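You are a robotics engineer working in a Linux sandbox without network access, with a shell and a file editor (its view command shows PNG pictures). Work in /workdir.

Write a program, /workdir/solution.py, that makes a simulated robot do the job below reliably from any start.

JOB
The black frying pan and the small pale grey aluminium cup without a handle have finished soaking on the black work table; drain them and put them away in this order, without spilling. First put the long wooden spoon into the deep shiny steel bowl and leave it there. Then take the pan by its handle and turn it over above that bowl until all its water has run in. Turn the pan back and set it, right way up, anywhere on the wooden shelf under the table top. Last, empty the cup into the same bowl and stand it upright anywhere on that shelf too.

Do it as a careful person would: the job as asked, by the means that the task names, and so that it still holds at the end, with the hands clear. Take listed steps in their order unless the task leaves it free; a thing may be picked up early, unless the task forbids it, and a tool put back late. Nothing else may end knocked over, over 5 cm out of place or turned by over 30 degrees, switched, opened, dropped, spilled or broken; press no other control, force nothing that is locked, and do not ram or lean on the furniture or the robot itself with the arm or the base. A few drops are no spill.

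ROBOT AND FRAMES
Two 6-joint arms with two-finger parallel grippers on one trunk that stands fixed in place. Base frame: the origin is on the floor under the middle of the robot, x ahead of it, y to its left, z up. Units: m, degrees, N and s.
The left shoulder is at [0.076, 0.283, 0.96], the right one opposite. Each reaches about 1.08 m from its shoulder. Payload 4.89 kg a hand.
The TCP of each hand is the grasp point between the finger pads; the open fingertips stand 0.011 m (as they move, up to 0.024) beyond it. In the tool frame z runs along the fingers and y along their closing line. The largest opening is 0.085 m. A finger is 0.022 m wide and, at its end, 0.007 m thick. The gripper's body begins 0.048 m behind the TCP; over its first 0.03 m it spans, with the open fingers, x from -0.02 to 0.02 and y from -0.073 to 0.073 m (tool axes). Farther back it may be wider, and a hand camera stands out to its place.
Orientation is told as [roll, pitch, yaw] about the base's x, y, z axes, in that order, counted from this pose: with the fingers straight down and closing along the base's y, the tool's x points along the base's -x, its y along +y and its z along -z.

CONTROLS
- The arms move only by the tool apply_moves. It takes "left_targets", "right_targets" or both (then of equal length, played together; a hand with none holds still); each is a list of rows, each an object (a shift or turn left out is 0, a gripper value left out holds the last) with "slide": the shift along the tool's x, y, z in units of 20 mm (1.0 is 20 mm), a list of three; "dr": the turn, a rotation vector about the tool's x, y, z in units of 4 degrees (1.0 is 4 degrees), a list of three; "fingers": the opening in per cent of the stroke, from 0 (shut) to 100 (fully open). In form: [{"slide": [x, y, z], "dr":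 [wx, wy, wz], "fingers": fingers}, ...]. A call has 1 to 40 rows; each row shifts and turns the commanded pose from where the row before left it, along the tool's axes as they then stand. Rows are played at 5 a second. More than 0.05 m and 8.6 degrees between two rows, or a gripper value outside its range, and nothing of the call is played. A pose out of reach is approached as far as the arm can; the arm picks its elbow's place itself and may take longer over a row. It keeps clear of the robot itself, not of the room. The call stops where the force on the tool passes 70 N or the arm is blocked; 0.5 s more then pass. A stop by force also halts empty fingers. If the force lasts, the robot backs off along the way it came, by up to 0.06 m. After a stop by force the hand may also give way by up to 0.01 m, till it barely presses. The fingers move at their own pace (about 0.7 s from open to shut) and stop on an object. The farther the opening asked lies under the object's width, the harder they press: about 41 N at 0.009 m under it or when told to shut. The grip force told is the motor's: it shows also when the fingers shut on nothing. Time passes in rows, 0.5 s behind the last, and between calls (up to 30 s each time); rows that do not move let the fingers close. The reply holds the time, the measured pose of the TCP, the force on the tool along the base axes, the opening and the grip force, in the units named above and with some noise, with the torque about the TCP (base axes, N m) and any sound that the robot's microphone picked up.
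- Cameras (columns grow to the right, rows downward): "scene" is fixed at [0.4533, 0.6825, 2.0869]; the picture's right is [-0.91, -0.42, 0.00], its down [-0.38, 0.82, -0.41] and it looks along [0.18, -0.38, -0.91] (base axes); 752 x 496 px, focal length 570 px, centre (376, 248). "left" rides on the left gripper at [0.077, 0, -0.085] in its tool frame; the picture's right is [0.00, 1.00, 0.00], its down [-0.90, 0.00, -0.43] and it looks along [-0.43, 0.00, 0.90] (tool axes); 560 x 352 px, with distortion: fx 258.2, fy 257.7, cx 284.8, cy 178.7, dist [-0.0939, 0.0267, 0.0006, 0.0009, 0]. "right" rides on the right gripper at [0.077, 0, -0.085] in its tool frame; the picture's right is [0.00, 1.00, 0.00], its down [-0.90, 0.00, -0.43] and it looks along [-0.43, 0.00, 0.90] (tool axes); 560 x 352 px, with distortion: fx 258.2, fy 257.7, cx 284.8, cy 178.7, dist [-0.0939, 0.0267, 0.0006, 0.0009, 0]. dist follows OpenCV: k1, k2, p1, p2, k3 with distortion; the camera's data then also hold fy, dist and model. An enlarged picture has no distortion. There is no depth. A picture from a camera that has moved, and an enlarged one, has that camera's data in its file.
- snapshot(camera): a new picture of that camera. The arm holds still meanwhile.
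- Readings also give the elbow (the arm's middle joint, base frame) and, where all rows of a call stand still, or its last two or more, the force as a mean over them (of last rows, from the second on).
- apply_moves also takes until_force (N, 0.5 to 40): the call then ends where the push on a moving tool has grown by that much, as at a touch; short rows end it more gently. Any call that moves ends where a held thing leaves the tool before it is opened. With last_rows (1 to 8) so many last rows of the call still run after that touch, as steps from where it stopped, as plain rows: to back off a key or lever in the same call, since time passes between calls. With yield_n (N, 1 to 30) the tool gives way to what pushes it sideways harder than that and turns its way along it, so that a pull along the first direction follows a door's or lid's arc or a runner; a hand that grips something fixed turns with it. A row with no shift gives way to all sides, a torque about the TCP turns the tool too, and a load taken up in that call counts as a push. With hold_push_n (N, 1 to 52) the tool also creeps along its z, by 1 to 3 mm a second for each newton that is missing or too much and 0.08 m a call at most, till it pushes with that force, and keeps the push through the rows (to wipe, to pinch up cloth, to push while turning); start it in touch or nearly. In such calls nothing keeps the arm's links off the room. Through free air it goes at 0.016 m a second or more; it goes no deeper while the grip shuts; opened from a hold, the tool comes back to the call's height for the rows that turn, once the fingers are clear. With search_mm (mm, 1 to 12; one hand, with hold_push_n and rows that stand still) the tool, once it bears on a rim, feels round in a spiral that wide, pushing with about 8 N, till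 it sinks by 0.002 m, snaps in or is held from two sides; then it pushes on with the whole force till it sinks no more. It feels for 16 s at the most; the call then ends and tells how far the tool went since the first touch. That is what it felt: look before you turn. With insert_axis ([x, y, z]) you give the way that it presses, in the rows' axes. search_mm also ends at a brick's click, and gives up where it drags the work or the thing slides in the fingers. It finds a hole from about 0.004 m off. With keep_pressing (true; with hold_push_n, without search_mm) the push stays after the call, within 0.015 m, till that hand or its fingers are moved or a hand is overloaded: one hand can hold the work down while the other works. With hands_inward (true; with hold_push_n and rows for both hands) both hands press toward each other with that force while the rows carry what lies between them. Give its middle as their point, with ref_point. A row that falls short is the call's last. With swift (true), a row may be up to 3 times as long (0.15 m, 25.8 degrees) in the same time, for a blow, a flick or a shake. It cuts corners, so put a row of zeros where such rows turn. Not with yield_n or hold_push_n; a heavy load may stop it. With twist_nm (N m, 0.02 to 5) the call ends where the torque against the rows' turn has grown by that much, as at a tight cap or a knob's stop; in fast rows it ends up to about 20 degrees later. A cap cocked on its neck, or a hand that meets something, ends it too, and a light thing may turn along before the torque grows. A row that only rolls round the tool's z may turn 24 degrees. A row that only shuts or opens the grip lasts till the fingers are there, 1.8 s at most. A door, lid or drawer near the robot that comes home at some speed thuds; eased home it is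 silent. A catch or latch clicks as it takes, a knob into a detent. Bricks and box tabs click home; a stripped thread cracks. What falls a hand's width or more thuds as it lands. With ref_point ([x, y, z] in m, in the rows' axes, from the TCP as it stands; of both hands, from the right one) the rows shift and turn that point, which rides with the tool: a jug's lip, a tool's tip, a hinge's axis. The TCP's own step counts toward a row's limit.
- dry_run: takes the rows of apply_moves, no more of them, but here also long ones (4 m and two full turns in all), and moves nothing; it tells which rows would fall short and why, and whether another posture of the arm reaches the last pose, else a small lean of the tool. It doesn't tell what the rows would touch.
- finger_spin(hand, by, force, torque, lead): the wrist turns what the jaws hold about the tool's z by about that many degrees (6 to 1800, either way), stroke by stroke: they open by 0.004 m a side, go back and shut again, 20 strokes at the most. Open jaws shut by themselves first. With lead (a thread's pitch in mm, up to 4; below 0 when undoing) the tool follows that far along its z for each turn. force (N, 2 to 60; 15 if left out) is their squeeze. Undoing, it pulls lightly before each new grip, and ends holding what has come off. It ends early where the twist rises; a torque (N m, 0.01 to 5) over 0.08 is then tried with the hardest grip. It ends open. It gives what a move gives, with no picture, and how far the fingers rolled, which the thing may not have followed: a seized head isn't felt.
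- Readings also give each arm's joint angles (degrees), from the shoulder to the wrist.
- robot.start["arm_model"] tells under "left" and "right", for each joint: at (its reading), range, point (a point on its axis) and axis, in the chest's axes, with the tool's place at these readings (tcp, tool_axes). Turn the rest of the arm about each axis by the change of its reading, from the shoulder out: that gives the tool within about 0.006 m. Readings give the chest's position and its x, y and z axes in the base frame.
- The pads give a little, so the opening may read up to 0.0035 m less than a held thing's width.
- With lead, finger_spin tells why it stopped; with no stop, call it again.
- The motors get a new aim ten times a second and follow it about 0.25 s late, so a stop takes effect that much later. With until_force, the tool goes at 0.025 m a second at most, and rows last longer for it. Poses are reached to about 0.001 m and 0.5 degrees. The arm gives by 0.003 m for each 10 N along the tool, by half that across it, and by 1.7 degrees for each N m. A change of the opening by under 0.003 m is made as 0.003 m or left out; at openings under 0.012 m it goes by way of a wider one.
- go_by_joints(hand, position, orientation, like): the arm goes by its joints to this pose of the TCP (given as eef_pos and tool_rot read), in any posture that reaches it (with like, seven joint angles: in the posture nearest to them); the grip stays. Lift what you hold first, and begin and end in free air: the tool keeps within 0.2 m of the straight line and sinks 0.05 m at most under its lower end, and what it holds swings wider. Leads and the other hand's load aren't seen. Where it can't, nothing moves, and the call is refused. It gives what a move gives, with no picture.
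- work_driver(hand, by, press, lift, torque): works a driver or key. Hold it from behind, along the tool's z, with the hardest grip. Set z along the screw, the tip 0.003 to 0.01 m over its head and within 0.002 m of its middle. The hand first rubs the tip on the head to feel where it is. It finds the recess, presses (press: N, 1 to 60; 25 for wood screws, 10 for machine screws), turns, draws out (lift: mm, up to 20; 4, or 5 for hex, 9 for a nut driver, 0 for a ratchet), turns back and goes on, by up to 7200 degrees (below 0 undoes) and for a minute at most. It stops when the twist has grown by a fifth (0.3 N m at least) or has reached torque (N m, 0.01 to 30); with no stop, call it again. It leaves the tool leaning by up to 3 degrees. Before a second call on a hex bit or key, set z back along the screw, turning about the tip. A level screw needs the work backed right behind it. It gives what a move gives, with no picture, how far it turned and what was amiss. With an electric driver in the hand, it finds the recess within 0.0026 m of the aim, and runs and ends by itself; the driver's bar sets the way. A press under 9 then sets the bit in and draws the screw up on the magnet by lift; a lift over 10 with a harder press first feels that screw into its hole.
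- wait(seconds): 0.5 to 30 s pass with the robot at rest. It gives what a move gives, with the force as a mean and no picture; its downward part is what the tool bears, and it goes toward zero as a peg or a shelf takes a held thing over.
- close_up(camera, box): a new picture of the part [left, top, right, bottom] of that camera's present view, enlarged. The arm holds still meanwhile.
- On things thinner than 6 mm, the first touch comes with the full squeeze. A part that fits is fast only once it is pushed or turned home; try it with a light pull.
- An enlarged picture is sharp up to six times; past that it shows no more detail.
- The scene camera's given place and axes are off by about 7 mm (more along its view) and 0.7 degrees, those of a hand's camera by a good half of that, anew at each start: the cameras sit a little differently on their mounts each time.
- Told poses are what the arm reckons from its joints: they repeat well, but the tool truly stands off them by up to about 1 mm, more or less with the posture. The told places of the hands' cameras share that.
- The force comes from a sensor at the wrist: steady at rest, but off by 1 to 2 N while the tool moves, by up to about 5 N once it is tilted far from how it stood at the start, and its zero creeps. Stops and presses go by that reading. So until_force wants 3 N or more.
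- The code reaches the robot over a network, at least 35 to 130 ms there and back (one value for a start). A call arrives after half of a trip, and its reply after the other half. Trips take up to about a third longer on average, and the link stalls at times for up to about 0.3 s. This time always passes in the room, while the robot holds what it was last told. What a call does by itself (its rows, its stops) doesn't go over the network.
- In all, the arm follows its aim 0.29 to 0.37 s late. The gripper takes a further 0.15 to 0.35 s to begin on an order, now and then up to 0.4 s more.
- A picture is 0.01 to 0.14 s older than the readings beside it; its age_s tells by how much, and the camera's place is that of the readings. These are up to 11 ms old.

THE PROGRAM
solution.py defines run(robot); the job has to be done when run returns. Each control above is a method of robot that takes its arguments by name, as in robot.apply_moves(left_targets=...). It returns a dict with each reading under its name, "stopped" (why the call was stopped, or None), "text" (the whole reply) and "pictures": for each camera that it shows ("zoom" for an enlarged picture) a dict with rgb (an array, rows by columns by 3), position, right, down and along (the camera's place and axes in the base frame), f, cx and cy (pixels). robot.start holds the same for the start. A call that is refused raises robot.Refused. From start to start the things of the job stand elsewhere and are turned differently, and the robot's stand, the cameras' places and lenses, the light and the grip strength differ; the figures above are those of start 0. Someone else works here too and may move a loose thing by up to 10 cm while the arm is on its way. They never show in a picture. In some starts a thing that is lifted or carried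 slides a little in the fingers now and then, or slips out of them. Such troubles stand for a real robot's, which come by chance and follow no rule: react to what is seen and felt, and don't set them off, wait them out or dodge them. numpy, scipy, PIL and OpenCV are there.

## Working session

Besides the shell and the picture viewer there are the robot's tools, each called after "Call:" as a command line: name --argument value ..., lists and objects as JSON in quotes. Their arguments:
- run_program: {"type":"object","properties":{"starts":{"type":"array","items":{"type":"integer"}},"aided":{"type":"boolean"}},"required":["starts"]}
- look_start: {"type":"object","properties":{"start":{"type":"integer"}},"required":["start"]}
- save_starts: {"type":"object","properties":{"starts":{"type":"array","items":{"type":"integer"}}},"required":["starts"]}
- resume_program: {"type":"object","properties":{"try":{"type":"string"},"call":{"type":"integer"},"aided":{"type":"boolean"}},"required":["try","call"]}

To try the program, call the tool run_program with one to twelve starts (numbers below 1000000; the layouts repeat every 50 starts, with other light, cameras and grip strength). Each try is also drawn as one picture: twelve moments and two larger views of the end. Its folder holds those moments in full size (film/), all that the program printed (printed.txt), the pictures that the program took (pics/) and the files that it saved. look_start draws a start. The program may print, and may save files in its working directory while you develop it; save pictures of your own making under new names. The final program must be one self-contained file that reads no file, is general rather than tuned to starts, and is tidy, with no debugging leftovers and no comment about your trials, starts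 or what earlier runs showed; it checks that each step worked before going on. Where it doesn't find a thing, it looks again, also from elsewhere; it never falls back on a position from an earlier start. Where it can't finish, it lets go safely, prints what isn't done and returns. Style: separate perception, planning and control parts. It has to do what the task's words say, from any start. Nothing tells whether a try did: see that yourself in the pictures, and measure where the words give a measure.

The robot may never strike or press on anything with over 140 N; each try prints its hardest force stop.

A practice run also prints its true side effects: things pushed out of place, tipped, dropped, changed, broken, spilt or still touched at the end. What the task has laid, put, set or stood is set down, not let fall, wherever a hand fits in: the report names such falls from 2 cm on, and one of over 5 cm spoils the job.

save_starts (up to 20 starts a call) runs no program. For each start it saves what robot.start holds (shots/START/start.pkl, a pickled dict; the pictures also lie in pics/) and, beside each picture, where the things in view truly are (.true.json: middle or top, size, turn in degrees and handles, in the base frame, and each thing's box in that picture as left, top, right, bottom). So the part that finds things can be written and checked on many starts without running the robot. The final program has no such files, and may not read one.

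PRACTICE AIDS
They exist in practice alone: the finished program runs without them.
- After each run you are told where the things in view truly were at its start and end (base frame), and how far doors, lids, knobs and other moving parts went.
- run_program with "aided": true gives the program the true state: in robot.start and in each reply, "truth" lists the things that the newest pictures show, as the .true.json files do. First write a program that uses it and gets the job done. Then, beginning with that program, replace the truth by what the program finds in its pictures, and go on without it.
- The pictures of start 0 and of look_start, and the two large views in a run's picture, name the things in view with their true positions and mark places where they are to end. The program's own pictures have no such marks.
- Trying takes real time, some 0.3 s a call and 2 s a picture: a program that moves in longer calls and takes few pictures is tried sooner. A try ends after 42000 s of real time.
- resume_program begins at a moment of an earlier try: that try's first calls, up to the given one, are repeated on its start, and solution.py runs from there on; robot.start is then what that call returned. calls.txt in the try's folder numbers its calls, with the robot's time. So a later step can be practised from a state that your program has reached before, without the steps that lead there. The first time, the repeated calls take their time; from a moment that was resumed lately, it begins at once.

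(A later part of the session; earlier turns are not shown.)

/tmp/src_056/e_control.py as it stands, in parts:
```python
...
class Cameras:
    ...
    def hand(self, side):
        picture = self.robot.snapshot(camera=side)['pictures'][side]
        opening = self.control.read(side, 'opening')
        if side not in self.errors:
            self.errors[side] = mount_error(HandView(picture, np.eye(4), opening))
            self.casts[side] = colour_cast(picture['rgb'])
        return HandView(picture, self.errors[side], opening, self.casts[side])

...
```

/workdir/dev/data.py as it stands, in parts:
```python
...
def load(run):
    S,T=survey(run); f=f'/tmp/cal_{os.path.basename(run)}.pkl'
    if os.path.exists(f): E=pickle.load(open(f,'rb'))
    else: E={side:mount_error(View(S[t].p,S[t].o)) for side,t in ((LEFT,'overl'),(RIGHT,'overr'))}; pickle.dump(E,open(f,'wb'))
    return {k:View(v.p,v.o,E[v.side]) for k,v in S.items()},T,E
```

View /workdir/v/end056_0.jpg

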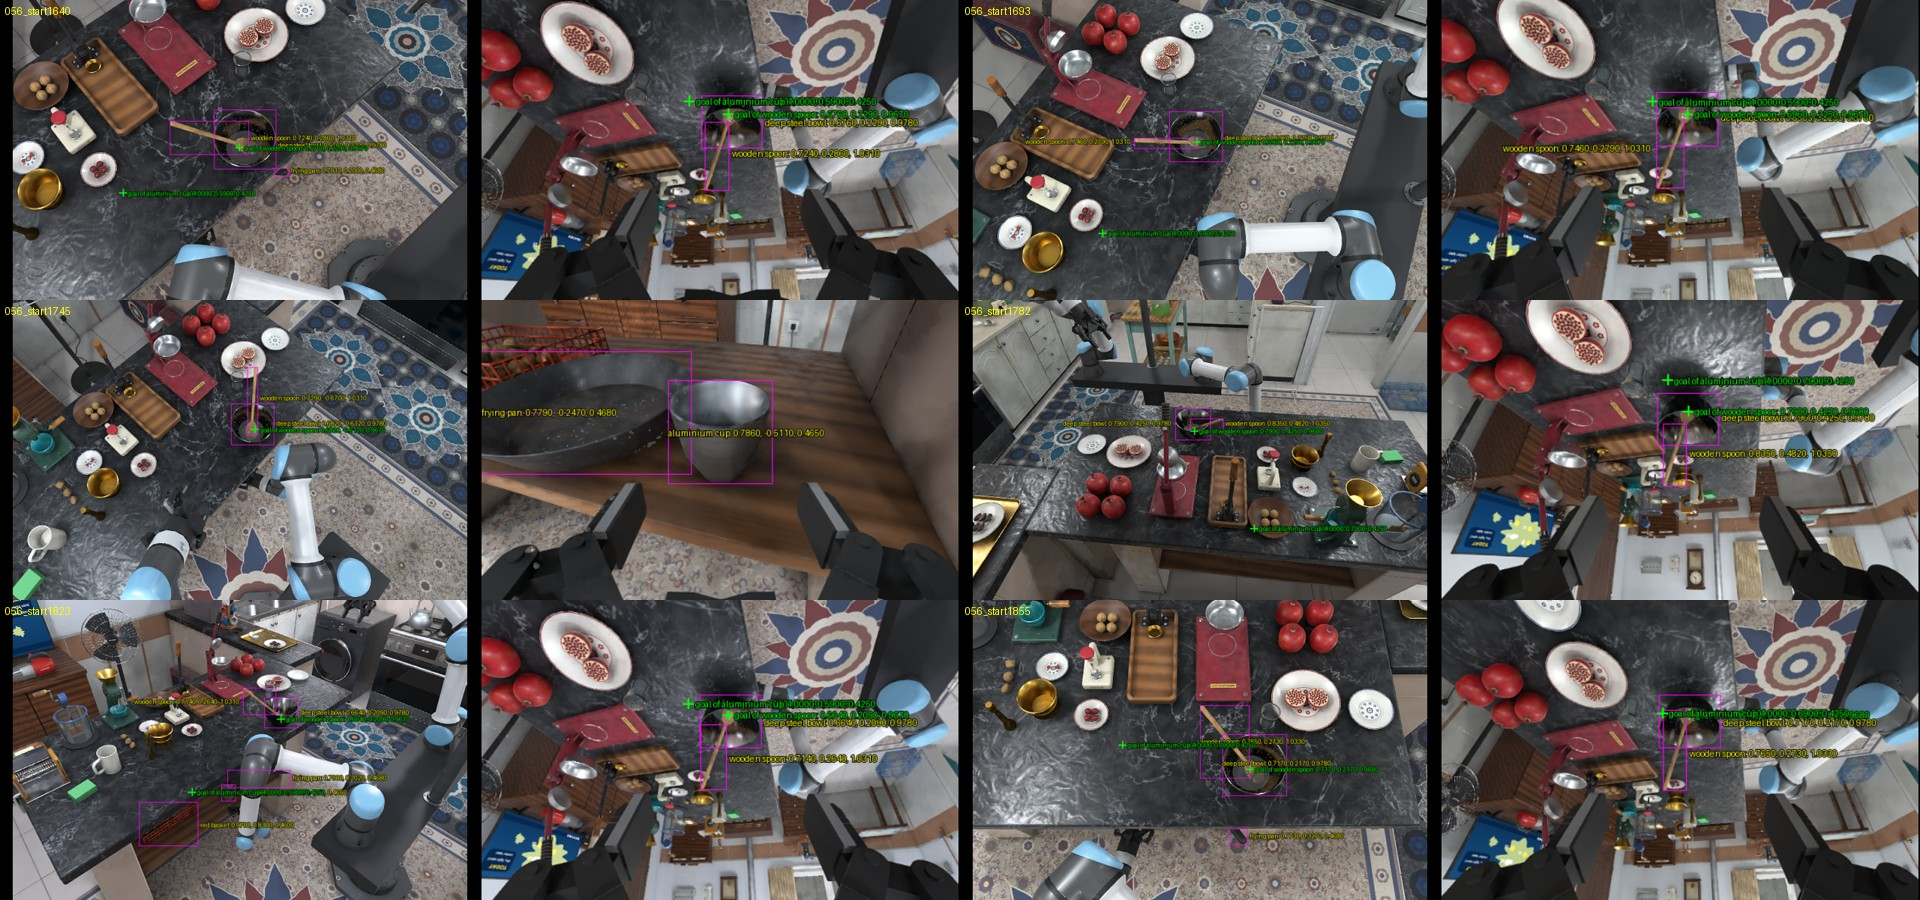

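View /workdir/v/end056_1.jpg

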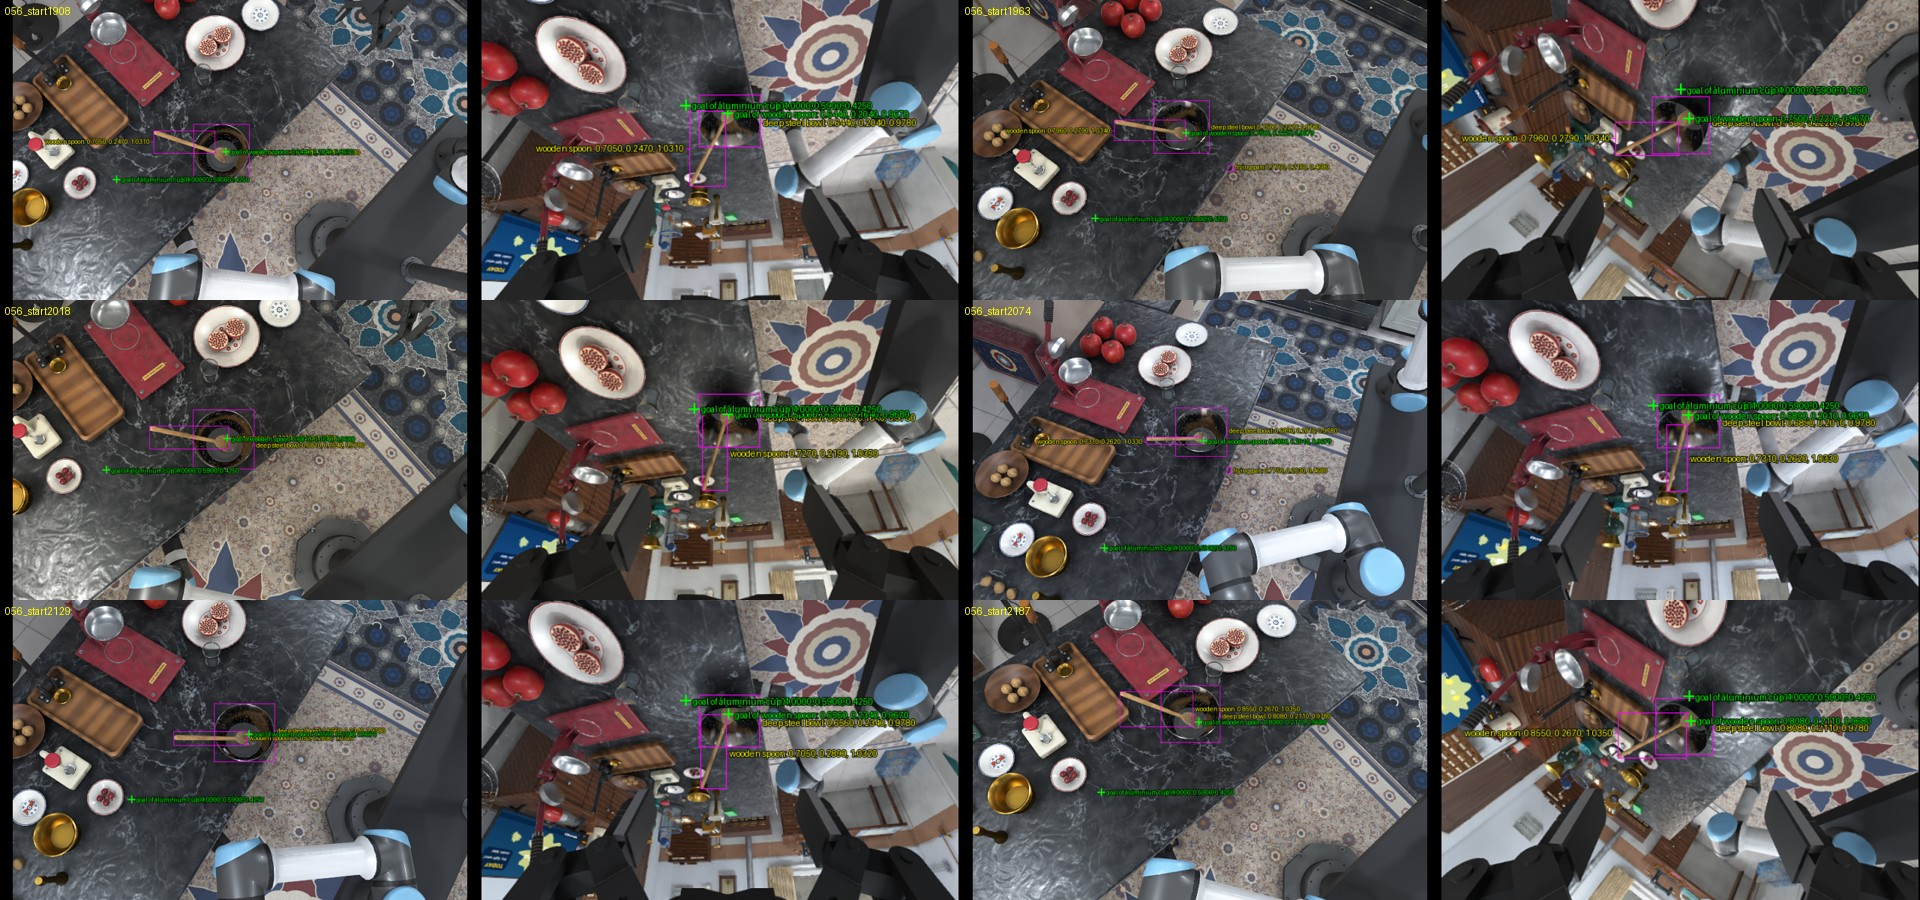

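```bash
cd /workdir; python3 - <<'E'
from PIL import Image, ImageDraw
import glob,json
ds=sorted(glob.glob('runs/056_start*'))
A=Image.new('RGB',(4*480,3*302)); B=A.copy()
for i,d in enumerate(ds):
    ps=sorted(glob.glob(d+'/pics/*.png')); hand=[p for p in ps if 'left' in p or 'right' in p]
    last=hand[-1]; other='right' if 'left' in last else 'left'
    low=[]
    for p in hand:
        j=json.load(open(p[:-4]+'.json'))
        pos=j.get('position') or j.get('pos') or j.get('camera',{}).get('position')
        if other in p and pos and pos[2]<0.95: low.append(p)
    for out,p in ((A,last),(B,low[-1] if low else last)):
        im=Image.open(p).convert('RGB').resize((480,302)); ImageDraw.Draw(im).text((5,5),d[-4:]+' '+p.split('/')[-1],fill=(255,255,0)); out.paste(im,((i%4)*480,(i//4)*302))
A.save('v/shelfA.jpg',quality=90); B.save('v/shelfB.jpg',quality=90)
E
```

```text
(no output)
```

View /workdir/v/shelfA.jpg

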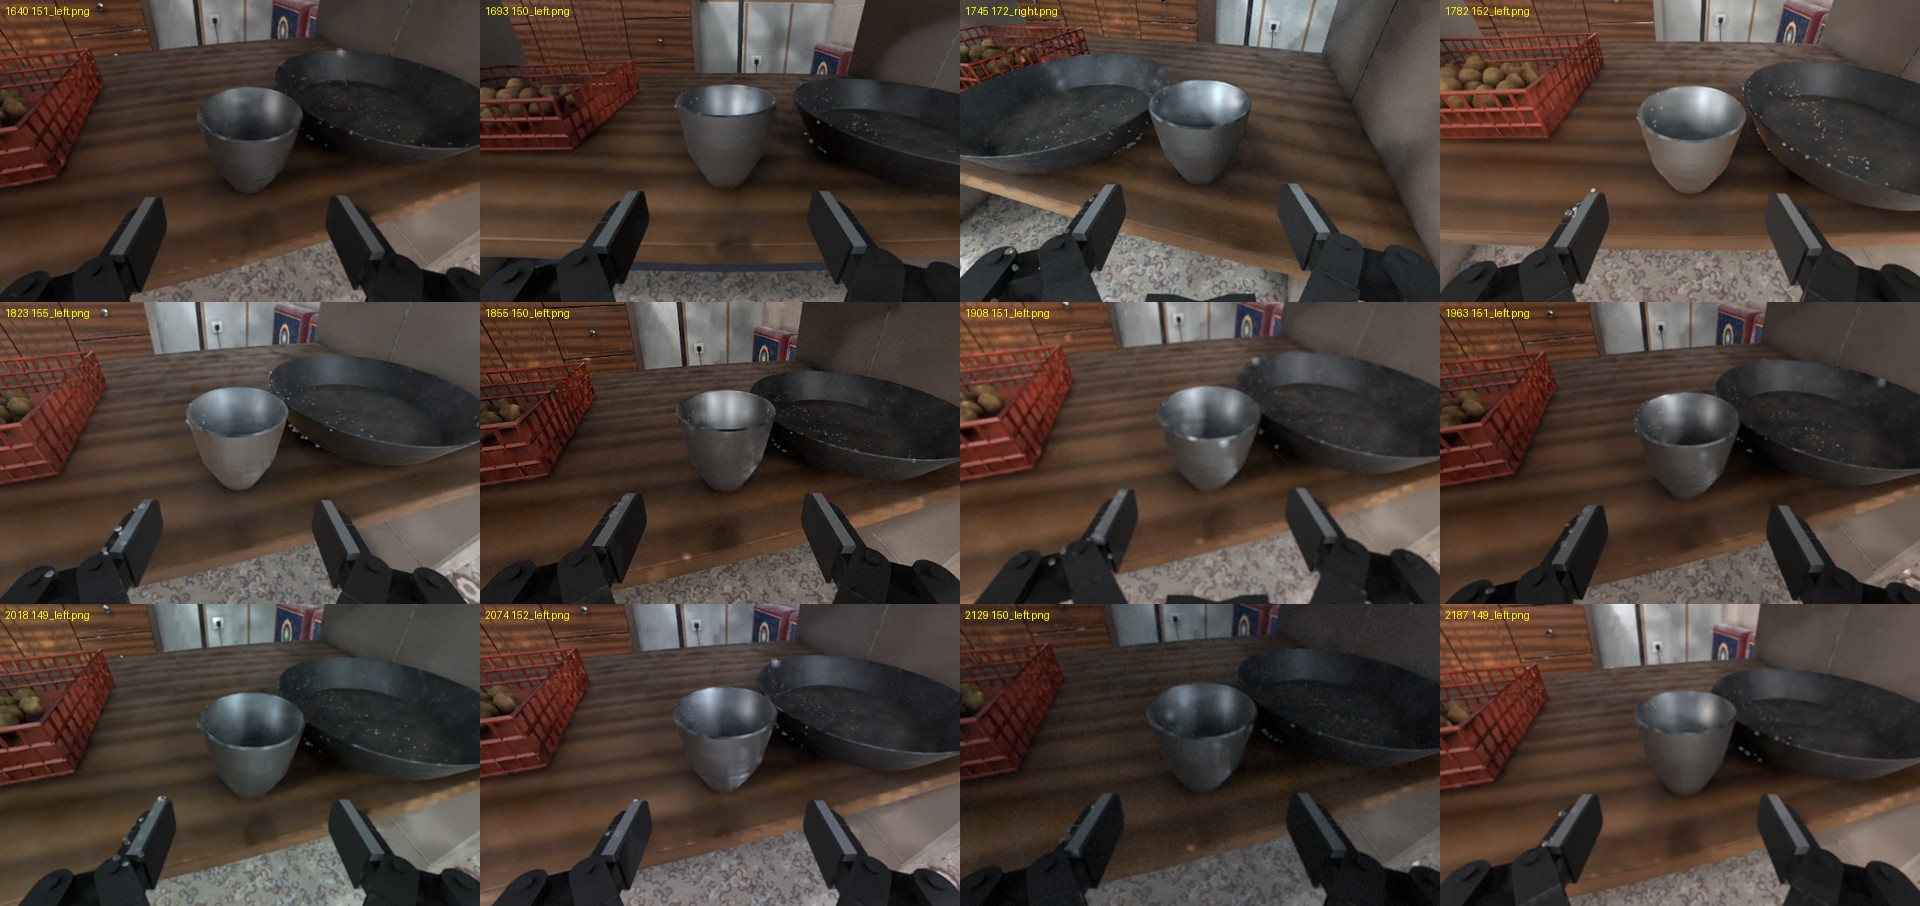

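View /workdir/v/shelfB.jpg

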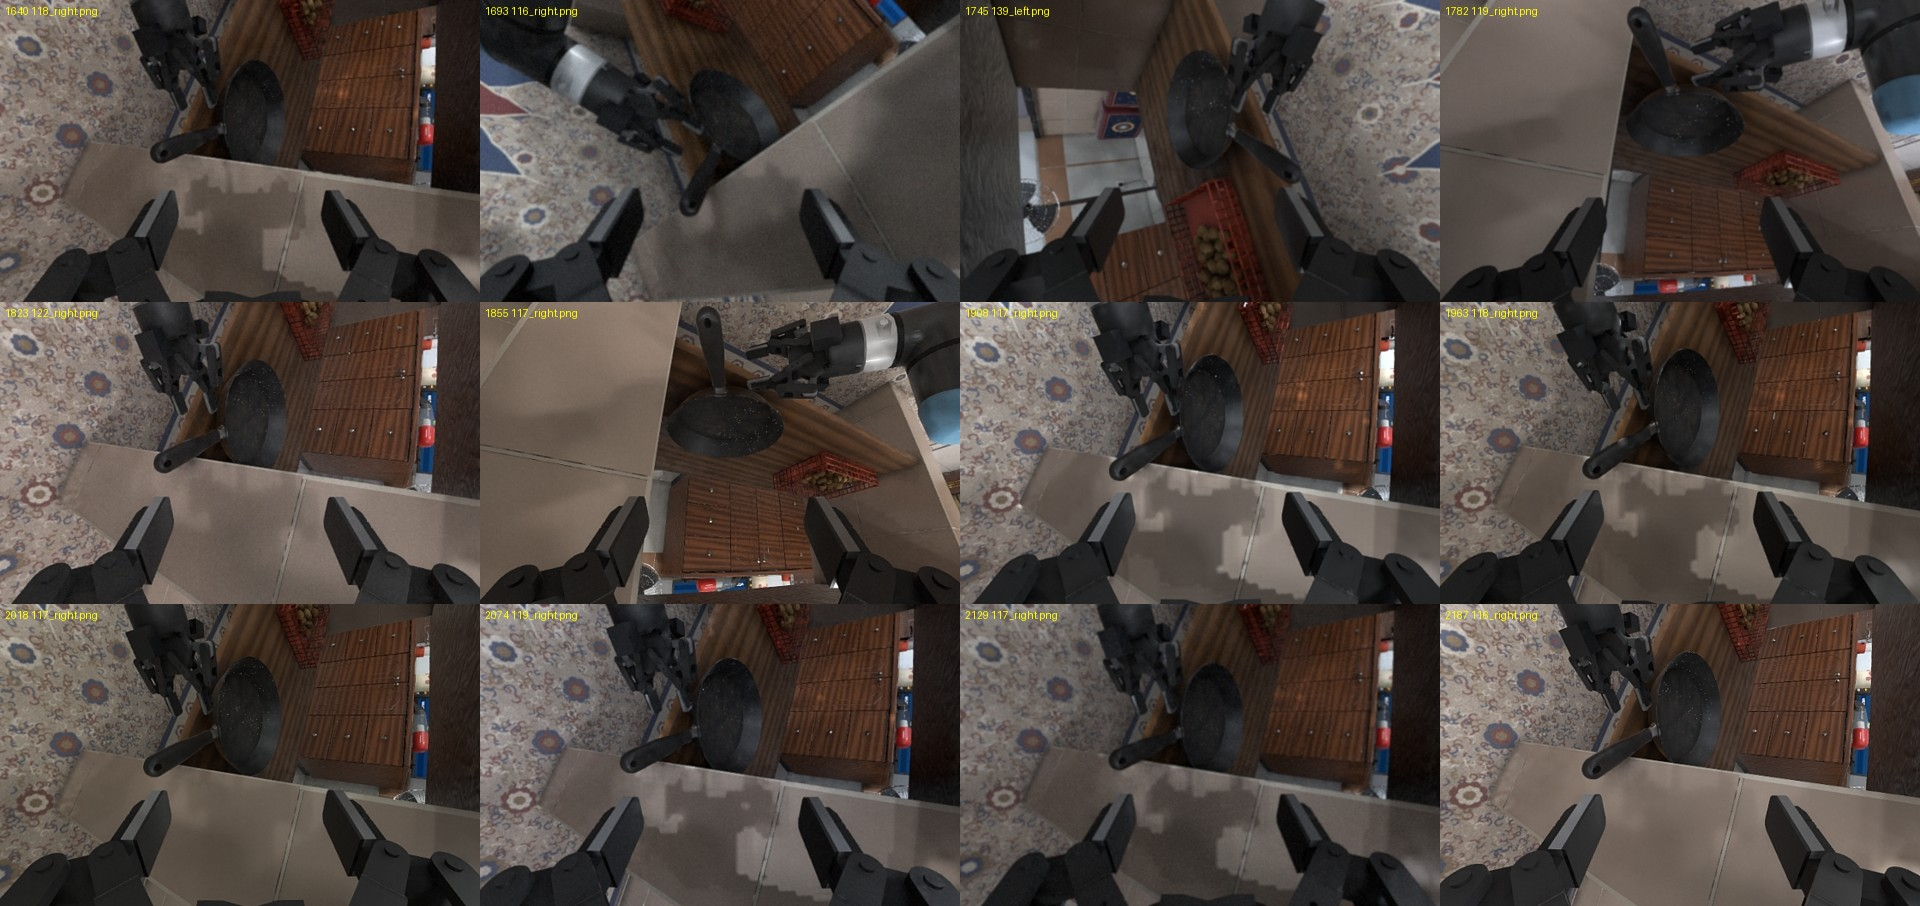

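```bash
cd /workdir; cmp solution.py runs/056_start2187/solution.py && echo "delivered file = tested file"; wc -l solution.py; awk 'length>130' solution.py | wc -l; grep -nE "open\(|pickle|truth|imwrite|\.save|\.fit\b|TODO|debug|start [0-9]|run [0-9]" solution.py; grep -nE "^(import|from) " solution.py; grep -n "print(" solution.py; echo; for d in runs/027_* runs/048_* runs/051_* runs/052_*; do if grep -qE "Trouble|Not done" $d/printed.txt; then echo "$d: $(grep -E 'Trouble|Not done' $d/printed.txt | sort -u | cut -c1-110 | tr '\n' '|')"; fi; done
```

```text
delivered file = tested file
1881 solution.py
0
7:from contextlib import contextmanager, suppress
8:from dataclasses import dataclass, replace
9:from itertools import islice, product
11:import cv2
12:import numpy as np
13:from scipy.interpolate import BSpline, PchipInterpolator
14:from scipy.ndimage import gaussian_filter1d
15:from scipy.optimize import least_squares
16:from scipy.spatial.transform import Rotation
1427:                print(f'Trouble: {trouble}')
1437:                print(f'Trouble: {trouble}')
1803:            print(f'The shelf has taken the pan over, but {trouble}')
1879:        print('Not done: ' + '; '.join(name for name, _ in to_do))
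1881:        print('Done: the spoon is in the bowl, and the pan and the cup stand drained on the shelf.')

runs/027_start53: Trouble: stopped in row 10 (right hand): the held thing left the tool; the commanded pose is now the measured |Trouble: stopped in row 17 (right hand): the held thing left the tool; the commanded pose is now the measured |Trouble: stopped in row 23 (right hand): the held thing left the tool; the commanded pose is now the measured |
runs/027_start63: Trouble: the spoon is not where it was|
runs/027_start71: Not done: drain the pan and set it on the shelf; empty the cup and stand it on the shelf|Trouble: stopped in row 29 (right hand): the held thing left the tool; the commanded pose is now the measured |Trouble: the bowl is not to be seen|Trouble: the left arm fell short of its goal|Trouble: the pan is not to be seen|
runs/027_start79: Not done: drain the pan and set it on the shelf; empty the cup and stand it on the shelf|Trouble: row 1 steps farther than a row can; nothing moved|Trouble: the right hand has no proper hold|
runs/048_start469: Trouble: stopped in row 11 (left hand): the held thing left the tool; the commanded pose is now the measured o|
runs/051_start1373: Not done: drain the pan and set it on the shelf; empty the cup and stand it on the shelf|Trouble: stopped in row 11 (right hand): the held thing left the tool; the commanded pose is now the measured |Trouble: there is no room to stand the pan on the shelf|
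runs/052_start43: Not done: drain the pan and set it on the shelf; empty the cup and stand it on the shelf|Trouble: there is no room to turn the pan over|
runs/052_start45: Not done: find the shelf; put the spoon into the bowl; drain the pan and set it on the shelf; empty the cup an|Trouble: there is no room to watch the bowl|
```

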